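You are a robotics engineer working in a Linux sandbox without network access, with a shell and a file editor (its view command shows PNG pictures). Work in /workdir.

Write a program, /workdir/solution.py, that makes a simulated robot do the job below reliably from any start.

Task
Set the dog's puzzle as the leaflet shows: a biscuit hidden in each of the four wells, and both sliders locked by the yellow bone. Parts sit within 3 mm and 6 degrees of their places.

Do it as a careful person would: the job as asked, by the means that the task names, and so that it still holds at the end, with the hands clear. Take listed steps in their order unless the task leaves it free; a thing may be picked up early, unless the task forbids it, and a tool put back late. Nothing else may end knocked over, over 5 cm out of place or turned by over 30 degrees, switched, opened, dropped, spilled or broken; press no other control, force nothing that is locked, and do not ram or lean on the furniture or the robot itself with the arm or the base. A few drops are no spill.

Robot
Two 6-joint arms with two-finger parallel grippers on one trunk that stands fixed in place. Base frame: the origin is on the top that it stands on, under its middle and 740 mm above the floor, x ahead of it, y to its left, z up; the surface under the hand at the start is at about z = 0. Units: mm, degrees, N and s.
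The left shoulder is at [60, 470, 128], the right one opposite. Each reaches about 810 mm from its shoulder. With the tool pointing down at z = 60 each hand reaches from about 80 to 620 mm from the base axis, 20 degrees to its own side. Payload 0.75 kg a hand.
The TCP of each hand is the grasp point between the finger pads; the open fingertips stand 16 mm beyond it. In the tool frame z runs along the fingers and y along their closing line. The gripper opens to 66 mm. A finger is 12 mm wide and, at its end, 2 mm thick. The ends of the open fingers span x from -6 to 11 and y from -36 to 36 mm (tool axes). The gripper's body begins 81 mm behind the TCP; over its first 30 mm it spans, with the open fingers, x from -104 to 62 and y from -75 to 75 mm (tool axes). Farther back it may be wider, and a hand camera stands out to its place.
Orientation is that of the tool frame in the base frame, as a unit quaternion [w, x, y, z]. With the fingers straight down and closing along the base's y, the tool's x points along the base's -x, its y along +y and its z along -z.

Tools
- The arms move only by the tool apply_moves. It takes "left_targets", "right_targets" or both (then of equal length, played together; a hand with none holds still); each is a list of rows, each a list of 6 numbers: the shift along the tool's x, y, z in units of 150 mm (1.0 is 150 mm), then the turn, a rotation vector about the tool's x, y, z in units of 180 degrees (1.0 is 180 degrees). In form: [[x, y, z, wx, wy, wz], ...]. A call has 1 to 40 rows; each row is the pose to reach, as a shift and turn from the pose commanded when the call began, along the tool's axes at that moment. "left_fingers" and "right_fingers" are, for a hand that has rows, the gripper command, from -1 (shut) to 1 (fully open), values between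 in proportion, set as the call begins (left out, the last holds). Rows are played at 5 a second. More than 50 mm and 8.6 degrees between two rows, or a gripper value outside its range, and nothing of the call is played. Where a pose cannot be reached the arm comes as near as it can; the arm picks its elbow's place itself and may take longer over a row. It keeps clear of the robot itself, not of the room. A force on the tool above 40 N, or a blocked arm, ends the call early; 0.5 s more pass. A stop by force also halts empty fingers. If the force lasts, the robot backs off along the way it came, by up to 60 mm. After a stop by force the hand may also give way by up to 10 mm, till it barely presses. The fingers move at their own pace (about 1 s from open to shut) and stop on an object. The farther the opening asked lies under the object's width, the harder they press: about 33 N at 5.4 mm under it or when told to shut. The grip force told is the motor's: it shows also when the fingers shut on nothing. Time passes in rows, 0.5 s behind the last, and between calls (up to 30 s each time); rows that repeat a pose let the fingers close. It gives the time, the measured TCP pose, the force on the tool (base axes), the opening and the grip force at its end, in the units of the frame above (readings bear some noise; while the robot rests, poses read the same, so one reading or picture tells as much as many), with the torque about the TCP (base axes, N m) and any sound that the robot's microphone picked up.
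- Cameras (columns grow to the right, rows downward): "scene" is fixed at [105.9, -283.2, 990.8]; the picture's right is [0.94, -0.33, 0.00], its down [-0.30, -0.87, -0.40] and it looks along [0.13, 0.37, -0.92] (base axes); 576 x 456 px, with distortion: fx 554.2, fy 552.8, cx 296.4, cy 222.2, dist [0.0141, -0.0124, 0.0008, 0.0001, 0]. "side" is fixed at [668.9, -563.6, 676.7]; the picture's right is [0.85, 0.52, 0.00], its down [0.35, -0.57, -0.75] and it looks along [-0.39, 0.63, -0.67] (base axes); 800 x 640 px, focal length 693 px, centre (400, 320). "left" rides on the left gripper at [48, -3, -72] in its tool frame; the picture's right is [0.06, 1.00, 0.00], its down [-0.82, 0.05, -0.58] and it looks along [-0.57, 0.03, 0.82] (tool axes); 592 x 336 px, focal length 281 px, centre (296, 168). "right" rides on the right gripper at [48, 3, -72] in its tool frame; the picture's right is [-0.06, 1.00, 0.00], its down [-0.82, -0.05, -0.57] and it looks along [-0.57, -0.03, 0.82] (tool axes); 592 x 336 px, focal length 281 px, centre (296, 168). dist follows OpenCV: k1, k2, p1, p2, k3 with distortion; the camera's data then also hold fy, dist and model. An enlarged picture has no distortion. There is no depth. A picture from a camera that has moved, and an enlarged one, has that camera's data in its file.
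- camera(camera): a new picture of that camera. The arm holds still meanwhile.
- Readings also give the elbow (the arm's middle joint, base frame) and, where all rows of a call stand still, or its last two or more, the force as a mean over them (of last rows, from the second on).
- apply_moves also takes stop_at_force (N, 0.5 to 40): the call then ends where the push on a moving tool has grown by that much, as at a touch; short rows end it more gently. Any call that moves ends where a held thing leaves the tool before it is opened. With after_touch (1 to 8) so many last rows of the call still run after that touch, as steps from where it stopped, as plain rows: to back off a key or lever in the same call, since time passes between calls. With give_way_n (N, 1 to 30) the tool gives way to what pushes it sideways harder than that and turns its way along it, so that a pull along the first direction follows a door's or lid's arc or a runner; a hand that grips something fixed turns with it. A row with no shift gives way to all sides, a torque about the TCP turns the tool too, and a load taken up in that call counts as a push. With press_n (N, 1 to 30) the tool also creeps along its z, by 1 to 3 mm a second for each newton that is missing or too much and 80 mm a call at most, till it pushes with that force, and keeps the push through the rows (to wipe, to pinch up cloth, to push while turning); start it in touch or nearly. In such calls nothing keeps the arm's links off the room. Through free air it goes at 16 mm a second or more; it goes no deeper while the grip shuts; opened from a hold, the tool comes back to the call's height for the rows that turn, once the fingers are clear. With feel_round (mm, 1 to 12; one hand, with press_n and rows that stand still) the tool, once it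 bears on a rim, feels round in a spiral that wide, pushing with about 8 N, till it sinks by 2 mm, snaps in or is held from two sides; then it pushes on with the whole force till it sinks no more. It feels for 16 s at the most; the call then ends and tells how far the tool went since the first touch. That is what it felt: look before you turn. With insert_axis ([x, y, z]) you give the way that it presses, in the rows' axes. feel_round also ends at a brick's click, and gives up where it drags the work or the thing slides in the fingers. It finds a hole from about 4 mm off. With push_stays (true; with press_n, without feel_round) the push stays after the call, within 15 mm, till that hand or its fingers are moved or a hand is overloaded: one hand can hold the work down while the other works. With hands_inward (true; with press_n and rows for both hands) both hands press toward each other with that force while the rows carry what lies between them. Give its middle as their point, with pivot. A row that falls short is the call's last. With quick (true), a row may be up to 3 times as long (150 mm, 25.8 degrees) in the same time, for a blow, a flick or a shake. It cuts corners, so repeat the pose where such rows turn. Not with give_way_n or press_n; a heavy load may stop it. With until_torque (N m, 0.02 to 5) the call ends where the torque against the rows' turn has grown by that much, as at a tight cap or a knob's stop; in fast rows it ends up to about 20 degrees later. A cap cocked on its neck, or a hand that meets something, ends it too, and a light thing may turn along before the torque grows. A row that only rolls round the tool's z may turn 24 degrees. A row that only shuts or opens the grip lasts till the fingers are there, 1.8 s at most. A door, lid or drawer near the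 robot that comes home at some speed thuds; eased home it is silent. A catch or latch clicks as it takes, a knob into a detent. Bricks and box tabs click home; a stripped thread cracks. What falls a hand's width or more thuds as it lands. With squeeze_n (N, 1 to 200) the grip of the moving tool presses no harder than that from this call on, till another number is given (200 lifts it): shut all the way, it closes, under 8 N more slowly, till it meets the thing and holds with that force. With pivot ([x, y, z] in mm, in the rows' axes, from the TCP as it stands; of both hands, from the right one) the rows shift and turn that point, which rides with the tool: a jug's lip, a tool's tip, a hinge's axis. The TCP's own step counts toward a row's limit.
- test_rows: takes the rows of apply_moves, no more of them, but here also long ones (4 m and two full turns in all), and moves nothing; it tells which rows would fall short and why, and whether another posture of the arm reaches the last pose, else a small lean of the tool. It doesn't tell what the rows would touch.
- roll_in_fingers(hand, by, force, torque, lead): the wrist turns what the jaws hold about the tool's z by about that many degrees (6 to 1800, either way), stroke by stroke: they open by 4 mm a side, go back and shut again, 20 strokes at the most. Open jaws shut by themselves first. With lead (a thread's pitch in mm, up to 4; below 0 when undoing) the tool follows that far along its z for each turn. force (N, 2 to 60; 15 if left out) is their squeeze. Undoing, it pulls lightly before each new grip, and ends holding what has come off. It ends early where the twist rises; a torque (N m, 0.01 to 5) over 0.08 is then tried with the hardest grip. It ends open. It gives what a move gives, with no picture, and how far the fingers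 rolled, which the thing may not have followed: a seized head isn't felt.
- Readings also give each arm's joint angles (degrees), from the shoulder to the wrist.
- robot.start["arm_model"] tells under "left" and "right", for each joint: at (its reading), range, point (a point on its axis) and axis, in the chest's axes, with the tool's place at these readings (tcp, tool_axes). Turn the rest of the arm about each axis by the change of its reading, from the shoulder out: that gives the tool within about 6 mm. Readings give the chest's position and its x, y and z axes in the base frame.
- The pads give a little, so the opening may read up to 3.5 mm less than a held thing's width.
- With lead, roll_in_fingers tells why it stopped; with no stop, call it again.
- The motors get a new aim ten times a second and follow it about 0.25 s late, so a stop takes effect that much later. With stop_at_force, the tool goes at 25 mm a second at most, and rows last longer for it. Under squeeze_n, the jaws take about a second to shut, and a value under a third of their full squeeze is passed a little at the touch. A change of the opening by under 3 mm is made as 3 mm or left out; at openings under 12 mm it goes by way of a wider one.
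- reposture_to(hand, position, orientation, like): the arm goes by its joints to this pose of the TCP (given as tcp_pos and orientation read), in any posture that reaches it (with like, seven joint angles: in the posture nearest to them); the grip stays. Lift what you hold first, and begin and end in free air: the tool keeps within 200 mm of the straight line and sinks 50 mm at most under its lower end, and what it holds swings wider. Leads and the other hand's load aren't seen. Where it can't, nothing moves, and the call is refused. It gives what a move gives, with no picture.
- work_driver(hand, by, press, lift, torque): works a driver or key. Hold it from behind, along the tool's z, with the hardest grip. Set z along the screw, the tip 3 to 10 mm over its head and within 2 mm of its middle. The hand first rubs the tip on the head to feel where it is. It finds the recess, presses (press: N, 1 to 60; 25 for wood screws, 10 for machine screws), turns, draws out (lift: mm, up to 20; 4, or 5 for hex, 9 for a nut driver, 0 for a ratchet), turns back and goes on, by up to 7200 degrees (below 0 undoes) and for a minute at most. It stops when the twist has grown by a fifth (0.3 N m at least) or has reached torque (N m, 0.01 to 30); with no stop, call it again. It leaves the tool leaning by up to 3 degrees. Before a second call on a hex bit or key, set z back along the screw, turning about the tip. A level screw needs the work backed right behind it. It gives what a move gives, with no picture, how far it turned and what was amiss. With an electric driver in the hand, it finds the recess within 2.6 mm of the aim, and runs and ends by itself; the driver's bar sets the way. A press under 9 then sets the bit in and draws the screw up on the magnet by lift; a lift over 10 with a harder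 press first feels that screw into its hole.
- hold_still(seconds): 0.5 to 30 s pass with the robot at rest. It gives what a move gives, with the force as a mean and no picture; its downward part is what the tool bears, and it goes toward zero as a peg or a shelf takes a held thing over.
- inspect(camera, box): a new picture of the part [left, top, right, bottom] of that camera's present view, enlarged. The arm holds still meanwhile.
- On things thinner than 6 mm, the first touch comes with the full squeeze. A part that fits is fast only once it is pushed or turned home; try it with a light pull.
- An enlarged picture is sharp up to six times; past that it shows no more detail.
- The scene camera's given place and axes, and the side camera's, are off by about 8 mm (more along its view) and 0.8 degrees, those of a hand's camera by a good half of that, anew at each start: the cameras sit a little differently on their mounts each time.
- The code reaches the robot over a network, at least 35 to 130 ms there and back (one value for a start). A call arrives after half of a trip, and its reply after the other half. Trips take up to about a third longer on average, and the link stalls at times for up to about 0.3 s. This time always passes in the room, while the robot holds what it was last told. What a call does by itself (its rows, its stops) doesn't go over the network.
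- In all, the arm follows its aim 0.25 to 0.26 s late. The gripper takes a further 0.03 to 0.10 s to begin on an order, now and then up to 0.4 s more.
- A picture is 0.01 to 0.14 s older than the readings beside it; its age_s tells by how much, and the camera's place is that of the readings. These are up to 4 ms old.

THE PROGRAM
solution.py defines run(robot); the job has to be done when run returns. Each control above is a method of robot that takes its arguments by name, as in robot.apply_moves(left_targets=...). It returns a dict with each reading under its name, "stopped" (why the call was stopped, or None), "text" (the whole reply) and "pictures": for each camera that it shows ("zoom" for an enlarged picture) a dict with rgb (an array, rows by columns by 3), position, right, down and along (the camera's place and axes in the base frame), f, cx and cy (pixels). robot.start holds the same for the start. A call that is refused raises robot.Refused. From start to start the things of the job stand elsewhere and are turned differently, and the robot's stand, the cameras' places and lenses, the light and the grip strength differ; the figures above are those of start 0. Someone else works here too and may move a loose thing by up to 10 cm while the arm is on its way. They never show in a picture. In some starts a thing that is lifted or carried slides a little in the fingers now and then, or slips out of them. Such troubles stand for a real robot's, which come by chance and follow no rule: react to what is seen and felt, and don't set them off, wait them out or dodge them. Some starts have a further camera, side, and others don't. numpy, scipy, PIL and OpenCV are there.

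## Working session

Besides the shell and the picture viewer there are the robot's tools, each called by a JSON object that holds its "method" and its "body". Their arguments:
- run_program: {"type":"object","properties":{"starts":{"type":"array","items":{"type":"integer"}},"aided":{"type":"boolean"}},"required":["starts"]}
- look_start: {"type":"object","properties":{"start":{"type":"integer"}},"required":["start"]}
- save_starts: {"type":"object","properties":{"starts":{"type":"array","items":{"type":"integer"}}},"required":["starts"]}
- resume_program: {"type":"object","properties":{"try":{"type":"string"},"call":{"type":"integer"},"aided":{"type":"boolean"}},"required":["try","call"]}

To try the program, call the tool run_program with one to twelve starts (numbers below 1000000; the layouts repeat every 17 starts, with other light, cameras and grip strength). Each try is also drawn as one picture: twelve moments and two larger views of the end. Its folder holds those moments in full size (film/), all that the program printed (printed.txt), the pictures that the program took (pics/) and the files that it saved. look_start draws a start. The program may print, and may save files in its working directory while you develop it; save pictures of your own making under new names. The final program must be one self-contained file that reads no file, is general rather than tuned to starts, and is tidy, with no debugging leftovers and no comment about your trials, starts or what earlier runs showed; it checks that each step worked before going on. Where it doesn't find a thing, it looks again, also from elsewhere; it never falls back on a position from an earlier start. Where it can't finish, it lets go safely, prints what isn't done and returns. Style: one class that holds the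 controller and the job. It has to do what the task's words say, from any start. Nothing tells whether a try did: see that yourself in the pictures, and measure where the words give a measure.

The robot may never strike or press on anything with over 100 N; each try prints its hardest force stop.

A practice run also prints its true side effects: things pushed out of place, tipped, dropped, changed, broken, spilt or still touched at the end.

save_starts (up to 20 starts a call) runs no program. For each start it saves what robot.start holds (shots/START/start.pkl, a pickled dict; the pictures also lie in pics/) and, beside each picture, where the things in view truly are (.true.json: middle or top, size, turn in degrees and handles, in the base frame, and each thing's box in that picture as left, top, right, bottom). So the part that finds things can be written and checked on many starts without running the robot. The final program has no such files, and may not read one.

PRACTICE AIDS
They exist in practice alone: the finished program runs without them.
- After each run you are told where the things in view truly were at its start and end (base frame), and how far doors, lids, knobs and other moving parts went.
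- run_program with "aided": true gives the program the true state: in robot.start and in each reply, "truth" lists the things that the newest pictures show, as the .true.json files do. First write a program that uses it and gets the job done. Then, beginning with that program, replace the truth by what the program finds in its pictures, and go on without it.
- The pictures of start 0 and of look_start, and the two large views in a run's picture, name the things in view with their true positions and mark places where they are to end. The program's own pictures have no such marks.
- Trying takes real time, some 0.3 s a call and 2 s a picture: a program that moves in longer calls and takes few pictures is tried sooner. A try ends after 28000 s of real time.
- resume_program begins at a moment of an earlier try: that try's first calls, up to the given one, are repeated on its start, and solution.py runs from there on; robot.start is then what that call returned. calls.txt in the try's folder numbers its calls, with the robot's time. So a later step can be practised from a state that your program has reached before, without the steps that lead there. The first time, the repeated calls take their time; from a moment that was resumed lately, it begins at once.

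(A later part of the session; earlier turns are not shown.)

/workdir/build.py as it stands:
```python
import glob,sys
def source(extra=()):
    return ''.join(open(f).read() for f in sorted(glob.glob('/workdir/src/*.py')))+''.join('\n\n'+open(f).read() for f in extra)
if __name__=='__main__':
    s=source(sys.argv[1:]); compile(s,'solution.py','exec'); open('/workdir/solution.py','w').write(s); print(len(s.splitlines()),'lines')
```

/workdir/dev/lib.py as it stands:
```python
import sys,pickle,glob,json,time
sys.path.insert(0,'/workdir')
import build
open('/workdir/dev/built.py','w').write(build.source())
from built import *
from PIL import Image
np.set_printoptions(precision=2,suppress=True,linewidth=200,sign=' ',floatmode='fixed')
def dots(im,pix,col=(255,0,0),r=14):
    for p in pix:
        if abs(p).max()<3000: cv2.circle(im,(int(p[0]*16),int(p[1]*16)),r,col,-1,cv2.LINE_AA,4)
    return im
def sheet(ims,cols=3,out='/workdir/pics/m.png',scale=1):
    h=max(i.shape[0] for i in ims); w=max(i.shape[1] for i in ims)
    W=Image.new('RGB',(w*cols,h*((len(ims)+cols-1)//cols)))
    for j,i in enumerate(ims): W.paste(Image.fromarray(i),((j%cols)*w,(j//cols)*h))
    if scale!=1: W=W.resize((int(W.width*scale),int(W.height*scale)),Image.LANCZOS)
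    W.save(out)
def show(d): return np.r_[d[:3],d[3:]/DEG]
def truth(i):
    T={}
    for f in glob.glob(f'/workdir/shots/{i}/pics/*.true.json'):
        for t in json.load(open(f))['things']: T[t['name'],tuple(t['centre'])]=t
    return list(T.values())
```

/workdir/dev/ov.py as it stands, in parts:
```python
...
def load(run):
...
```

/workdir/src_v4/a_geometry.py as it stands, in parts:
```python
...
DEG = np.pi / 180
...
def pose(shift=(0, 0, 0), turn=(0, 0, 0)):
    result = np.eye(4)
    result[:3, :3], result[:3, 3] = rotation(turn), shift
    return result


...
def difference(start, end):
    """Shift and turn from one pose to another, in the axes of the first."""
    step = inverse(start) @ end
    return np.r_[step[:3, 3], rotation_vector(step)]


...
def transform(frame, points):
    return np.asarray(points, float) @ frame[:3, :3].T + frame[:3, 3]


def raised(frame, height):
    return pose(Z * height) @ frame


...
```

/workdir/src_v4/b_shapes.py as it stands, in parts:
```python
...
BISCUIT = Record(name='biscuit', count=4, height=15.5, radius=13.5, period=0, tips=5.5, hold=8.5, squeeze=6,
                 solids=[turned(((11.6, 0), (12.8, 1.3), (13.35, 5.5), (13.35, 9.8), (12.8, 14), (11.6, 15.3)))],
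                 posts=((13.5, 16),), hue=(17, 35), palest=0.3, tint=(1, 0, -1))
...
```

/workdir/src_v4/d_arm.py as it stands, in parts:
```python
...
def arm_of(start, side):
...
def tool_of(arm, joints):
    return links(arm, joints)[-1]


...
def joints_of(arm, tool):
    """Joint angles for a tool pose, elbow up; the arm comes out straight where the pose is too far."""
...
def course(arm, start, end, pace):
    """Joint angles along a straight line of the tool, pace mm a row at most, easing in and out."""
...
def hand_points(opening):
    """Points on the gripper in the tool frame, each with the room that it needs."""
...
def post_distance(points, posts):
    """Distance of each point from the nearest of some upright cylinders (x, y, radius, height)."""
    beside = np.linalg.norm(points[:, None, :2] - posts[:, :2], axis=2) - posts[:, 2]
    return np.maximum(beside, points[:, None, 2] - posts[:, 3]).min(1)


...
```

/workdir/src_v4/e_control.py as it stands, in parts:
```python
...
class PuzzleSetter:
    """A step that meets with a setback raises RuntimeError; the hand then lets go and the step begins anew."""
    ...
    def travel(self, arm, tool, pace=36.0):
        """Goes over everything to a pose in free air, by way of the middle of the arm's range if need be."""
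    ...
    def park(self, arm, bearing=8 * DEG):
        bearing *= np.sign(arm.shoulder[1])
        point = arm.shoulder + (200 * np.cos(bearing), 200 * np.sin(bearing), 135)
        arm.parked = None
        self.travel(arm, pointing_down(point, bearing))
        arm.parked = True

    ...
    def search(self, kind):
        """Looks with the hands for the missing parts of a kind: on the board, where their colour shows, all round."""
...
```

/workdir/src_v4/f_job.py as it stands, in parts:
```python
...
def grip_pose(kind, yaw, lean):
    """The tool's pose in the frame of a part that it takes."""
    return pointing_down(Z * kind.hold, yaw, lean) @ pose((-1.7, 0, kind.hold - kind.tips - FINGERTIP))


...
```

```bash
cd /workdir/dev && awk '$1>=132 && $1<=147' ../runs/020_start45/trace.txt | cut -c1-220; sed -n 138,150p ../runs/020_start45/calls.txt | cut -c1-300; ls ../runs/020_start45; python3 ov.py 020_start45 141 143 154 169 020_start43 264 269
```

```text
 132  192.8       glide 4 miss [-0.1 0.8 1.1] stretch 0.82
 132  192.8     settle True 0 calls miss [-0.1 0.8 1.0] [-0.2 -0.2 0.1]
 133  192.8       fitbis 1 share 0.97 n 102
 133  192.8     grip change [-0.0 0.1 0.1 -0.0 -0.0 0.0] 25.2
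 133  192.8       boardfit share 0.95 n 86 [0.1 0.2 0.2 0.1 0.1 0.2]
 133  192.8     board True [-0.0 0.5 0.1 -0.1 -0.2 -0.1]
 133  192.8     release at [-0.6 -0.8 0.4] rot [0.3 -0.1 0.2] way None lead [-0.0 0.4 -0.4 -0.0 -0.6 -0.0]
 135  195.6       glide 18 miss [-0.7 0.4 -8.8] stretch 0.84
 137  198.3       travel 20 miss [-1.5 -0.9 1.4] low 88 stretch 0.80
 138  198.3       boardfit share 0.98 n 276 [0.1 0.1 0.2 0.1 0.1 0.1]
 138  198.3     board True [-0.6 0.2 0.3 -0.2 -0.1 0.2]
 138  198.3   INSPECT biscuit share 1.00 n 40 hug 0.00 afloat 0 [-0.8 -0.6 0.0 0.0 0.0 0.0] true [-1.3 -1.7 0.0] tilt 0 yaw -0
 138  198.3 PLAN biscuit left [188 373] -> [52 46]  yaw 75 lean 20 cost 6.2
 140  204.7       travel 36 miss [0.8 -1.8 5.0] low 85 stretch 0.46
 142  207.0       travel 16 miss [-3.1 -9.1 11.4] low 40 stretch 0.37
 143  207.0       fit biscuit share 1.00 n 114 match 0.98 seen 1.00 [0.2 -1.0 -0.0 0.1 -0.0 -0.0]
 145  209.4       glide 10 miss [-1.4 -1.8 7.1] stretch 0.37
 146  210.3       glide 10 miss [-1.5 -1.7 6.8] stretch 0.37
 147  211.1       glide 10 miss [-1.5 -1.5 6.7] stretch 0.37
138 198.4 s camera
139 199.5 s apply_moves
140 204.7 s apply_moves
141 204.9 s camera
142 207.0 s apply_moves
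143 207.2 s camera
144 208.2 s apply_moves
145 209.4 s apply_moves
146 210.3 s apply_moves
147 211.1 s apply_moves
148 211.9 s apply_moves
149 212.8 s apply_moves
150 213.8 s apply_moves
calls.txt
film
film.png
looks.pkl
pics
printed.txt
solution.py
trace.txt
```

View /workdir/runs/020_start45/film.png

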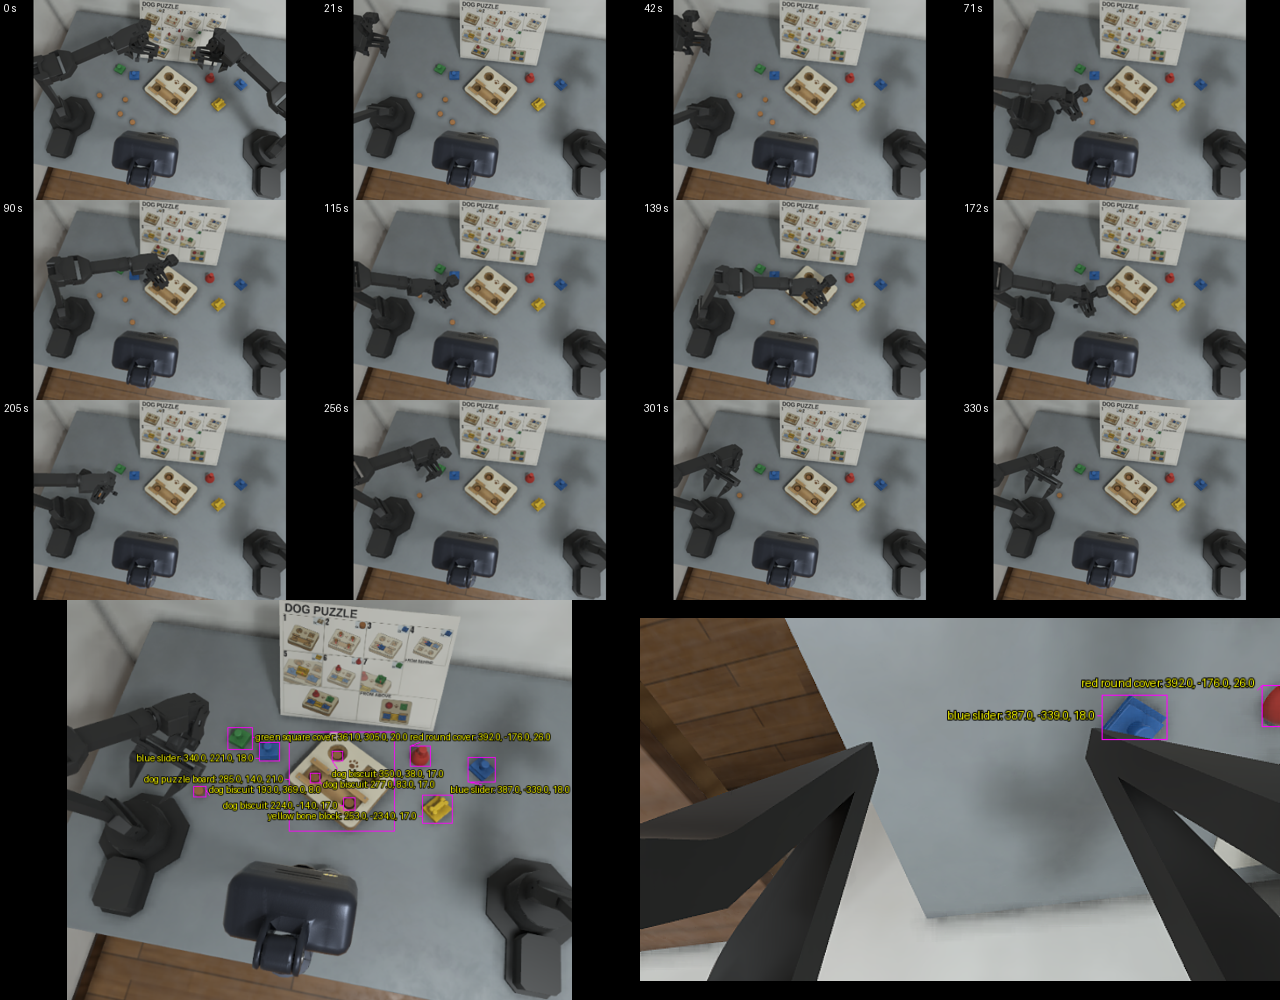

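View /workdir/pics/m.png

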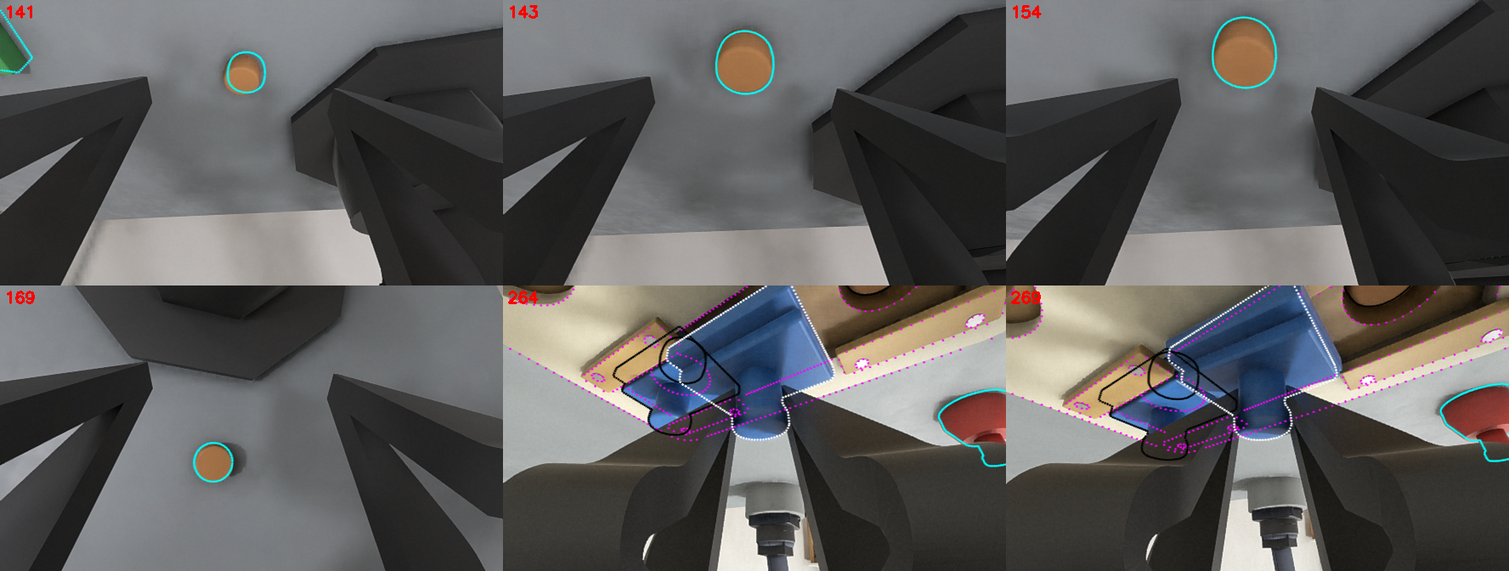

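```bash
cd /workdir && cat > dev/exp_reach.py <<'E'
def run(robot):
    s=PuzzleSetter(robot); arm=s.arms[0]
    s.park(arm)
    def rows(aims):
        start=tool_of(arm,arm.aim)
        return [(difference(start,tool_of(arm,a))/np.repeat((150,np.pi),3)).tolist() for a in aims]
    for yaw,lean in ((75,20),(315,-20),(330,0),(150,20),(150,0)):
        tool=pose((188,373,0))@grip_pose(BISCUIT,yaw*DEG,lean*DEG)
        j=joints_of(arm,tool)
        r=robot.test_rows(left_targets=rows([joints_of(arm,raised(tool,60)),j]))
        print(yaw,lean,np.round(j/DEG),{k:v for k,v in r.items() if k!='pictures'})
    tool=pose((188,373,0))@grip_pose(BISCUIT,75*DEG,20*DEG)
    s.travel(arm,raised(tool,80))
    aims=course(arm,arm.joints,joints_of(arm,raised(tool,20)),10)
    r=robot.apply_moves(left_targets=rows(aims)); print({k:v for k,v in r.items() if k!='pictures'})
    print(arm.limits/DEG)
E
python3 build.py dev/exp_reach.py
```

```text
1717 lines
```

{"method": "run_program", "body": {"starts": [45]}}

```text
start 45: the program ran to its end; ended at 20 s after 10 calls; force stops 0; side effects: none; picture: runs/021_start45/film.png
truly, at the start (base frame, mm): dog puzzle board middle [285.0, 14.0, 21.0], turned -120.0 degrees; dog biscuit middle [85.0, 170.0, 8.0], turned 136.0 degrees; dog biscuit middle [193.0, 369.0, 8.0], turned -57.0 degrees; dog biscuit middle [194.0, 233.0, 8.0], turned -75.0 degrees; dog biscuit middle [116.0, 240.0, 8.0], turned -156.0 degrees; blue slider middle [340.0, 221.0, 18.0], turned -79.0 degrees; blue slider middle [387.0, -339.0, 18.0], turned 51.0 degrees; yellow bone block middle [253.0, -234.0, 17.0], turned 140.0 degrees; red round cover middle [392.0, -176.0, 26.0], turned 95.0 degrees; green square cover middle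 [361.0, 305.0, 20.0], turned 160.0 degrees; leaflet middle [562.0, 11.0, 133.0], turned -87.0 degrees
truly, at the end (base frame, mm): dog puzzle board middle [285.0, 14.0, 21.0], turned -120.0 degrees; dog biscuit middle [85.0, 170.0, 8.0], turned 136.0 degrees; dog biscuit middle [193.0, 369.0, 8.0], turned -57.0 degrees; dog biscuit middle [194.0, 233.0, 8.0], turned -75.0 degrees; dog biscuit middle [116.0, 240.0, 8.0], turned -156.0 degrees; blue slider middle [340.0, 221.0, 18.0], turned -79.0 degrees; blue slider middle [387.0, -339.0, 18.0], turned 51.0 degrees; yellow bone block middle [253.0, -234.0, 17.0], turned 140.0 degrees; red round cover middle [392.0, -176.0, 26.0], turned 95.0 degrees; green square cover middle [361.0, 305.0, 20.0], turned 160.0 degrees
oulder); short by 15.0 mm and 9.0 degrees; another posture of the arm reaches the last pose)'}
150 0 [  37.  -22.  156.    0.   46. -173.] {'stopped': None, 'text': 'left hand would fall short: row 1, 2 (row 1: joint 6 at its end (1 is at the shoulder); short by 15.0 mm and 8.0 degrees; another posture of the arm reaches the last pose)', 'left hand would fall short': 'row 1, 2 (row 1: joint 6 at its end (1 is at the shoulder); short by 15.0 mm and 8.0 degrees; another posture of the arm reaches the last pose)'}
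{'stopped': None, 'text': "t: 19.8\nleft_tcp_pos: [183.6, 372.8, 82.3]\nleft_orientation: [0.138, -0.599, 0.781, 0.109]\nleft_ft_force: [0.2, -1.1, 6.1]\nleft_moment: [0.27, 0.22, 0.1]\nleft_width: 65.9\nleft_gripper_force: 0.0\nleft_joint angles: [57.0, -22.4, 0.0, 144.3, -15.3, 72.7, 138.3]\nleft_elbow: [28.0, 520.0, 428.0]\nleft hand out of reach, approached as far as the arm can: row 5 (row 5: the arm would meet the robot's body; short by 10.0 mm and 0.0 degrees)\nright_tcp_pos: [256.7, -500.4, 273.4]\nright_orientation: [0.016, 0.069, 0.998, -0.002]\nright_ft_force: [3.3, 0.5, -1.8]\nright_moment: [-0.05, -0.1, -0.01]\nright_width: 65.9\nright_gripper_force: 0.0\nright_joint angles: [-8.7, -30.7, 0.0, 109.8, -0.1, 99.1, -0.8]\nright_elbow: [-40.8, -454.9, 416.0]\nleft joints allow a turn about the tool's z of: [0.0, -30.0]\nchest position: [-0.1, -0.1, 127.9]\nchest axes: [[1.0, 0.0, 0.0], [0.0, 1.0, 0.0], [0.0, 0.0, 1.0]]", 't': 19.8, 'left_tcp_pos': [183.6, 372.8, 82.3], 'left_orientation': [0.138, -0.599, 0.781, 0.109], 'left_ft_force': [0.2, -1.1, 6.1], 'left_moment': [0.27, 0.22, 0.1], 'left_width': 65.9, 'left_gripper_force': 0.0, 'left_joint angles': [57.0, -22.4, 0.0, 144.3, -15.3, 72.7, 138.3], 'left_elbow': [28.0, 520.0, 428.0], 'left hand out of reach, approached as far as the arm can': "row 5 (row 5: the arm would meet the robot's body; short by 10.0 mm and 0.0 degrees)", 'right_tcp_pos': [256.7, -500.4, 273.4], 'right_orientation': [0.016, 0.069, 0.998, -0.002], 'right_ft_force': [3.3, 0.5, -1.8], 'right_moment': [-0.05, -0.1, -0.01], 'right_width': 65.9, 'right_gripper_force': 0.0, 'right_joint angles': [-8.7, -30.7, 0.0, 109.8, -0.1, 99.1, -0.8], 'right_elbow': [-40.8, -454.9, 416.0], "left joints allow a turn about the tool's z of": [0.0, -30.0], 'chest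 position': [-0.1, -0.1, 127.9], 'chest axes': [[1.0, 0.0, 0.0], [0.0, 1.0, 0.0], [0.0, 0.0, 1.0]]}
[[-175. -104.    2. -175. -105. -175.]
 [ 175.   70.  178.  175.  126.  175.]]
```

```bash
cd /workdir && cut -c1-330 runs/021_start45/printed.txt | head -5; cat > dev/exp_reach.py <<'E'
import pickle,re
def run(robot):
    s=PuzzleSetter(robot); arm=s.arms[0]
    s.park(arm,40*DEG)
    def rows(aims):
        start=tool_of(arm,arm.aim)
        return [(difference(start,tool_of(arm,a))/np.repeat((150,np.pi),3)).tolist() for a in aims]
    out=[]
    for bearing in (-40,-85):
      for roll in (-150,-120,-90,-60,-30,0,30,60,90,120,150):
        for lean in (0,10,-10,20,-20,30):
            if bearing==-85 and lean not in (0,20): continue
            def at(r):
                b=bearing*DEG
                return joints_of(arm,pose((*(arm.shoulder[:2]+r*np.array([np.cos(b),np.sin(b)])),0))@grip_pose(BISCUIT,b+roll*DEG,lean*DEG))
            rs=np.arange(270,100,-6)
            first=at(rs[0]); lead=[arm.aim+(first-arm.aim)*k/8 for k in range(1,8)]
            try: r=robot.test_rows(left_targets=rows(lead+[at(r) for r in rs]))
            except robot.Refused as e: print(roll,lean,e); continue
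            t=r.get('left hand would fall short'); k=None
            if t: k=int(re.search(r'\d+',t).group())-8
            out.append((bearing,roll,lean,None if k is None else rs[k] if k>=0 else 999,t and t[t.index('('):][:70]))
            print(out[-1])
    pickle.dump(out,open('reach.pkl','wb'))
E
python3 build.py dev/exp_reach.py
```

```text
75 20 [ 56. -11. 150. -18.  56. 143.] {'stopped': None, 'text': "left hand would fall short: row 2 (row 2: the arm would meet the robot's body; short by 50.0 mm and 0.0 degrees; no clear posture reaches the last pose from here; it does with the tool turned by [4.0, 14.0, 5.0] degrees about the base axes)", 'left hand would fall 
315 -20 [ 40.  -5. 143.  -2.  62.  -4.] {'stopped': None, 'text': 'every row is in reach', 'every row is in reach': ''}
330 0 [ 37. -21. 155.  -0.  46.   7.] {'stopped': None, 'text': 'every row is in reach', 'every row is in reach': ''}
150 20 [  35.   -5.  144.    2.   62. -176.] {'stopped': None, 'text': 'left hand would fall short: row 1, 2 (row 1: joint 6 at its end (1 is at the shoulder); short by 15.0 mm and 9.0 degrees; another posture of the arm reaches the last pose)', 'left hand would fall short': 'row 1, 2 (row 1: joint 6 at its end (1 is at the shou
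150 0 [  37.  -22.  156.    0.   46. -173.] {'stopped': None, 'text': 'left hand would fall short: row 1, 2 (row 1: joint 6 at its end (1 is at the shoulder); short by 15.0 mm and 8.0 degrees; another posture of the arm reaches the last pose)', 'left hand would fall short': 'row 1, 2 (row 1: joint 6 at its end (1 is at the shoul
1725 lines
```

{"method": "run_program", "body": {"starts": [45], "aided": true}}

```text
start 45: the program ran to its end; ended at 17 s after 89 calls; force stops 0; side effects: none; picture: runs/022_start45/film.png
truly, at the start (base frame, mm): dog puzzle board middle [285.0, 14.0, 21.0], turned -120.0 degrees; dog biscuit middle [85.0, 170.0, 8.0], turned 136.0 degrees; dog biscuit middle [193.0, 369.0, 8.0], turned -57.0 degrees; dog biscuit middle [194.0, 233.0, 8.0], turned -75.0 degrees; dog biscuit middle [116.0, 240.0, 8.0], turned -156.0 degrees; blue slider middle [340.0, 221.0, 18.0], turned -79.0 degrees; blue slider middle [387.0, -339.0, 18.0], turned 51.0 degrees; yellow bone block middle [253.0, -234.0, 17.0], turned 140.0 degrees; red round cover middle [392.0, -176.0, 26.0], turned 95.0 degrees; green square cover middle [361.0, 305.0, 20.0], turned 160.0 degrees; leaflet middle [562.0, 11.0, 133.0], turned -87.0 degrees
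truly, at the end (base frame, mm): dog puzzle board middle [285.0, 14.0, 21.0], turned -120.0 degrees; dog biscuit middle [85.0, 170.0, 8.0], turned 136.0 degrees; dog biscuit middle [193.0, 369.0, 8.0], turned -57.0 degrees; dog biscuit middle [194.0, 233.0, 8.0], turned -75.0 degrees; dog biscuit middle [116.0, 240.0, 8.0], turned -156.0 degrees; blue slider middle [340.0, 221.0, 18.0], turned -79.0 degrees; blue slider middle [387.0, -339.0, 18.0], turned 51.0 degrees; yellow bone block middle [253.0, -234.0, 17.0], turned 140.0 degrees; red round cover middle [392.0, -176.0, 26.0], turned 95.0 degrees; green square cover middle [361.0, 305.0, 20.0], turned 160.0 degrees; leaflet middle [562.0, 11.0, 133.0], turned -87.0 degrees
132), "(row 31: the arm would meet the robot's body; short by 4.0 mm and 0.0 ")
(-40, 150, -20, np.int64(222), "(row 16: the arm would meet the robot's body; short by 9.0 mm and 0.0 ")
(-40, 150, 30, np.int64(126), "(row 32: the arm would meet the robot's body; short by 4.0 mm and 0.0 ")
(-85, -150, 0, 999, '(row 6: joint 6 at its end (1 is at the shoulder); short by 18.0 mm an')
(-85, -150, 20, 999, '(row 6: joint 6 at its end (1 is at the shoulder); short by 18.0 mm an')
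(-85, -120, 0, 999, '(row 6: joint 6 at its end (1 is at the shoulder); short by 24.0 mm an')
(-85, -120, 20, 999, '(row 6: joint 6 at its end (1 is at the shoulder); short by 23.0 mm an')
(-85, -90, 0, 999, '(row 7: joint 6 at its end (1 is at the shoulder); short by 26.0 mm an')
(-85, -90, 20, 999, '(row 7: joint 6 at its end (1 is at the shoulder); short by 22.0 mm an')
(-85, -60, 0, np.int64(270), '(row 8: joint 6 at its end (1 is at the shoulder); short by 31.0 mm an')
(-85, -60, 20, np.int64(270), '(row 8: joint 6 at its end (1 is at the shoulder); short by 24.0 mm an')
(-85, -30, 0, np.int64(156), "(row 27: the arm would meet the robot's body; short by 6.0 mm and 0.0 ")
(-85, -30, 20, np.int64(180), "(row 23: the arm would meet the robot's body; short by 5.0 mm and 0.0 ")
(-85, 0, 0, np.int64(132), "(row 31: the arm would meet the robot's body; short by 3.0 mm and 0.0 ")
(-85, 0, 20, np.int64(192), "(row 21: the arm would meet the robot's body; short by 9.0 mm and 0.0 ")
(-85, 30, 0, np.int64(150), "(row 28: the arm would meet the robot's body; short by 6.0 mm and 0.0 ")
(-85, 30, 20, np.int64(180), "(row 23: the arm would meet the robot's body; short by 9.0 mm and 0.0 ")
(-85, 60, 0, np.int64(162), "(row 26: the arm would meet the robot's body; short by 9.0 mm and 0.0 ")
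(-85, 60, 20, np.int64(186), "(row 22: the arm would meet the robot's body; short by 6.0 mm and 0.0 ")
(-85, 90, 0, np.int64(168), "(row 25: the arm would meet the robot's body; short by 4.0 mm and 0.0 ")
(-85, 90, 20, np.int64(174), "(row 24: the arm would meet the robot's body; short by 6.0 mm and 0.0 ")
(-85, 120, 0, np.int64(168), "(row 25: the arm would meet the robot's body; short by 7.0 mm and 0.0 ")
(-85, 120, 20, np.int64(162), "(row 26: the arm would meet the robot's body; short by 4.0 mm and 0.0 ")
(-85, 150, 0, np.int64(156), "(row 27: the arm would meet the robot's body; short by 8.0 mm and 0.0 ")
(-85, 150, 20, np.int64(132), "(row 31: the arm would meet the robot's body; short by 8.0 mm and 0.0 ")
```

```bash
cd /workdir/dev && cat > t_reach.py <<'E'
from lib import *
import pickle
out=pickle.load(open('/workdir/runs/022_start45/reach.pkl','rb'))
st=pickle.load(open(glob.glob('/workdir/shots/*/start.pkl')[0],'rb')); arm=arm_of(st,'left')
for b,roll,lean,r,t in out:
    if b!=-40: continue
    if r is None or 'joint' in (t or ''): print(roll,lean,r,(t or '')[:30]); continue
    bb=b*DEG; tool=pose((*(arm.shoulder[:2]+(r+6)*np.array([np.cos(bb),np.sin(bb)])),0))@grip_pose(BISCUIT,bb+roll*DEG,lean*DEG)
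    L=hand_points(66); P=transform(tool,L[:,:3]); d=post_distance(P,np.array([(*arm.shoulder[:2],105,25),(*arm.shoulder[:2],78,190)]))-L[:,3]
    ax=transform(tool,np.outer([0,-40,-80,-120,-160],Z)); 
    print(roll,lean,r+6,'room %.0f'%d.min(),L[d.argmin(),:3],'axis r',np.round(np.linalg.norm(ax[:,:2]-arm.shoulder[:2],axis=1)))
E
python3 t_reach.py
```

```text
-150 0 999 (row 7: joint 6 at its end (1 
-150 10 999 (row 7: joint 6 at its end (1 
-150 -10 999 (row 7: joint 6 at its end (1 
-150 20 999 (row 7: joint 6 at its end (1 
-150 -20 999 (row 7: joint 6 at its end (1 
-150 30 999 (row 7: joint 6 at its end (1 
-120 0 270 (row 8: joint 6 at its end (1 
-120 10 270 (row 8: joint 6 at its end (1 
-120 -10 270 (row 8: joint 6 at its end (1 
-120 20 270 (row 8: joint 6 at its end (1 
-120 -20 270 (row 8: joint 6 at its end (1 
-120 30 270 (row 8: joint 6 at its end (1 
-90 0 180 room 18 [ 15.00 -75.00 -81.00] axis r [ 180.00  180.00  180.00  180.00  180.00]
-90 10 180 room 17 [ 16.34 -55.44 -29.00] axis r [ 180.00  180.00  181.00  181.00  182.00]
-90 -10 180 room 17 [-18.50 -55.44 -29.00] axis r [ 180.00  180.00  181.00  182.00  183.00]
-90 20 180 room 17 [-35.00 -75.00 -81.00] axis r [ 180.00  181.00  183.00  185.00  189.00]
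-90 -20 180 room 17 [  62.00  -75.00 -140.00] axis r [ 180.00  181.00  183.00  186.00  190.00]
-90 30 180 room 18 [-35.00 -75.00 -81.00] axis r [ 180.00  182.00  186.00  191.00  199.00]
-60 0 186 room 4 [ 62.00 -75.00 -81.00] axis r [ 187.00  187.00  187.00  187.00  187.00]
-60 10 192 room 4 [  62.00  -75.00 -140.00] axis r [ 192.00  188.00  185.00  182.00  180.00]
-60 -10 174 room -0 [ 62.00 -75.00 -81.00] axis r [ 176.00  180.00  184.00  188.00  192.00]
-60 20 192 room 4 [ 62.00 -75.00 -81.00] axis r [ 191.00  184.00  179.00  174.00  171.00]
-60 -20 168 room 4 [ 62.00 -75.00 -81.00] axis r [ 171.00  179.00  187.00  196.00  205.00]
-60 30 210 room 19 [ 62.00 -75.00 -81.00] axis r [ 208.00  199.00  191.00  186.00  183.00]
-30 0 162 room -8 [ 62.00 -75.00 -81.00] axis r [ 163.00  163.00  163.00  163.00  163.00]
-30 10 174 room -22 [  62.00  -75.00 -140.00] axis r [ 173.00  168.00  162.00  156.00  150.00]
-30 -10 150 room -1 [ 62.00 -75.00 -81.00] axis r [ 153.00  160.00  166.00  172.00  178.00]
-30 20 192 room -27 [  62.00  -75.00 -140.00] axis r [ 190.00  178.00  167.00  156.00  145.00]
-30 -20 132 room 2 [ 62.00 -75.00 -81.00] axis r [ 137.00  149.00  162.00  174.00  187.00]
-30 30 204 room -33 [  62.00  -75.00 -140.00] axis r [ 200.00  183.00  167.00  151.00  137.00]
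0 0 138 room -10 [  62.00    0.00 -140.00] axis r [ 140.00  140.00  140.00  140.00  140.00]
0 10 150 room -24 [  62.00    0.00 -140.00] axis r [ 149.00  142.00  136.00  129.00  122.00]
0 -10 126 room -5 [ 62.00   0.00 -81.00] axis r [ 130.00  137.00  144.00  151.00  158.00]
0 20 210 room 6 [   0.00    0.00 -200.00] axis r [ 207.00  193.00  180.00  166.00  152.00]
0 -20 120 room 7 [ 62.00   0.00 -81.00] axis r [ 126.00  140.00  153.00  167.00  181.00]
0 30 222 room -16 [   0.00    0.00 -200.00] axis r [ 217.00  197.00  177.00  157.00  137.00]
30 0 162 room -8 [ 62.00  75.00 -81.00] axis r [ 163.00  163.00  163.00  163.00  163.00]
30 10 174 room -22 [  62.00   75.00 -140.00] axis r [ 173.00  168.00  162.00  156.00  150.00]
30 -10 150 room -1 [ 62.00  75.00 -81.00] axis r [ 153.00  160.00  166.00  172.00  178.00]
30 20 186 room -33 [  62.00   75.00 -140.00] axis r [ 184.00  172.00  161.00  150.00  139.00]
30 -20 138 room 7 [ 62.00  75.00 -81.00] axis r [ 143.00  155.00  168.00  180.00  193.00]
30 30 198 room -39 [  62.00   75.00 -140.00] axis r [ 194.00  177.00  161.00  145.00  131.00]
60 0 186 room 4 [ 62.00  75.00 -81.00] axis r [ 187.00  187.00  187.00  187.00  187.00]
60 10 186 room -2 [  62.00   75.00 -140.00] axis r [ 186.00  182.00  179.00  176.00  174.00]
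60 -10 180 room 6 [ 62.00  75.00 -81.00] axis r [ 182.00  186.00  190.00  194.00  198.00]
60 20 192 room 4 [ 62.00  75.00 -81.00] axis r [ 191.00  184.00  179.00  174.00  171.00]
60 -20 168 room 4 [ 62.00  75.00 -81.00] axis r [ 171.00  179.00  187.00  196.00  205.00]
60 30 210 room 19 [ 62.00  75.00 -81.00] axis r [ 208.00  199.00  191.00  186.00  183.00]
90 0 180 room 18 [  15.00   75.00 -140.00] axis r [ 180.00  180.00  180.00  180.00  180.00]
90 10 180 room 17 [ 16.34  55.44 -29.00] axis r [ 180.00  180.00  181.00  181.00  182.00]
90 -10 180 room 17 [-18.50  55.44 -29.00] axis r [ 180.00  180.00  181.00  182.00  183.00]
90 20 180 room 17 [-35.00  75.00 -81.00] axis r [ 180.00  181.00  183.00  185.00  189.00]
90 -20 180 room 17 [  62.00   75.00 -140.00] axis r [ 180.00  181.00  183.00  186.00  190.00]
90 30 180 room 18 [-35.00  75.00 -81.00] axis r [ 180.00  182.00  186.00  191.00  199.00]
120 0 186 room 15 [-35.00  75.00 -81.00] axis r [ 185.00  185.00  185.00  185.00  185.00]
120 10 180 room 19 [-35.00  75.00 -81.00] axis r [ 180.00  184.00  188.00  192.00  196.00]
120 -10 192 room 9 [ -35.00   75.00 -140.00] axis r [ 190.00  187.00  184.00  181.00  178.00]
120 20 168 room 18 [-11.30  46.17  -9.00] axis r [ 169.00  177.00  185.00  194.00  203.00]
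120 -20 198 room 9 [ -35.00   75.00 -140.00] axis r [ 195.00  189.00  184.00  179.00  176.00]
120 30 156 room 9 [-11.30  46.17  -9.00] axis r [ 159.00  170.00  183.00  197.00  212.00]
150 0 162 room -25 [-112.00   24.00  -84.00] axis r [ 161.00  161.00  161.00  161.00  161.00]
150 10 150 room -26 [-112.00   24.00  -84.00] axis r [ 151.00  157.00  163.00  169.00  175.00]
150 -10 174 room -24 [-112.00   24.00 -135.00] axis r [ 171.00  165.00  159.00  153.00  147.00]
150 20 138 room -24 [-112.00   24.00  -84.00] axis r [ 140.00  153.00  165.00  177.00  190.00]
150 -20 228 room 10 [-112.00   24.00 -135.00] axis r [ 223.00  211.00  200.00  189.00  178.00]
150 30 132 room -11 [-112.00   24.00  -84.00] axis r [ 136.00  154.00  172.00  191.00  210.00]
```

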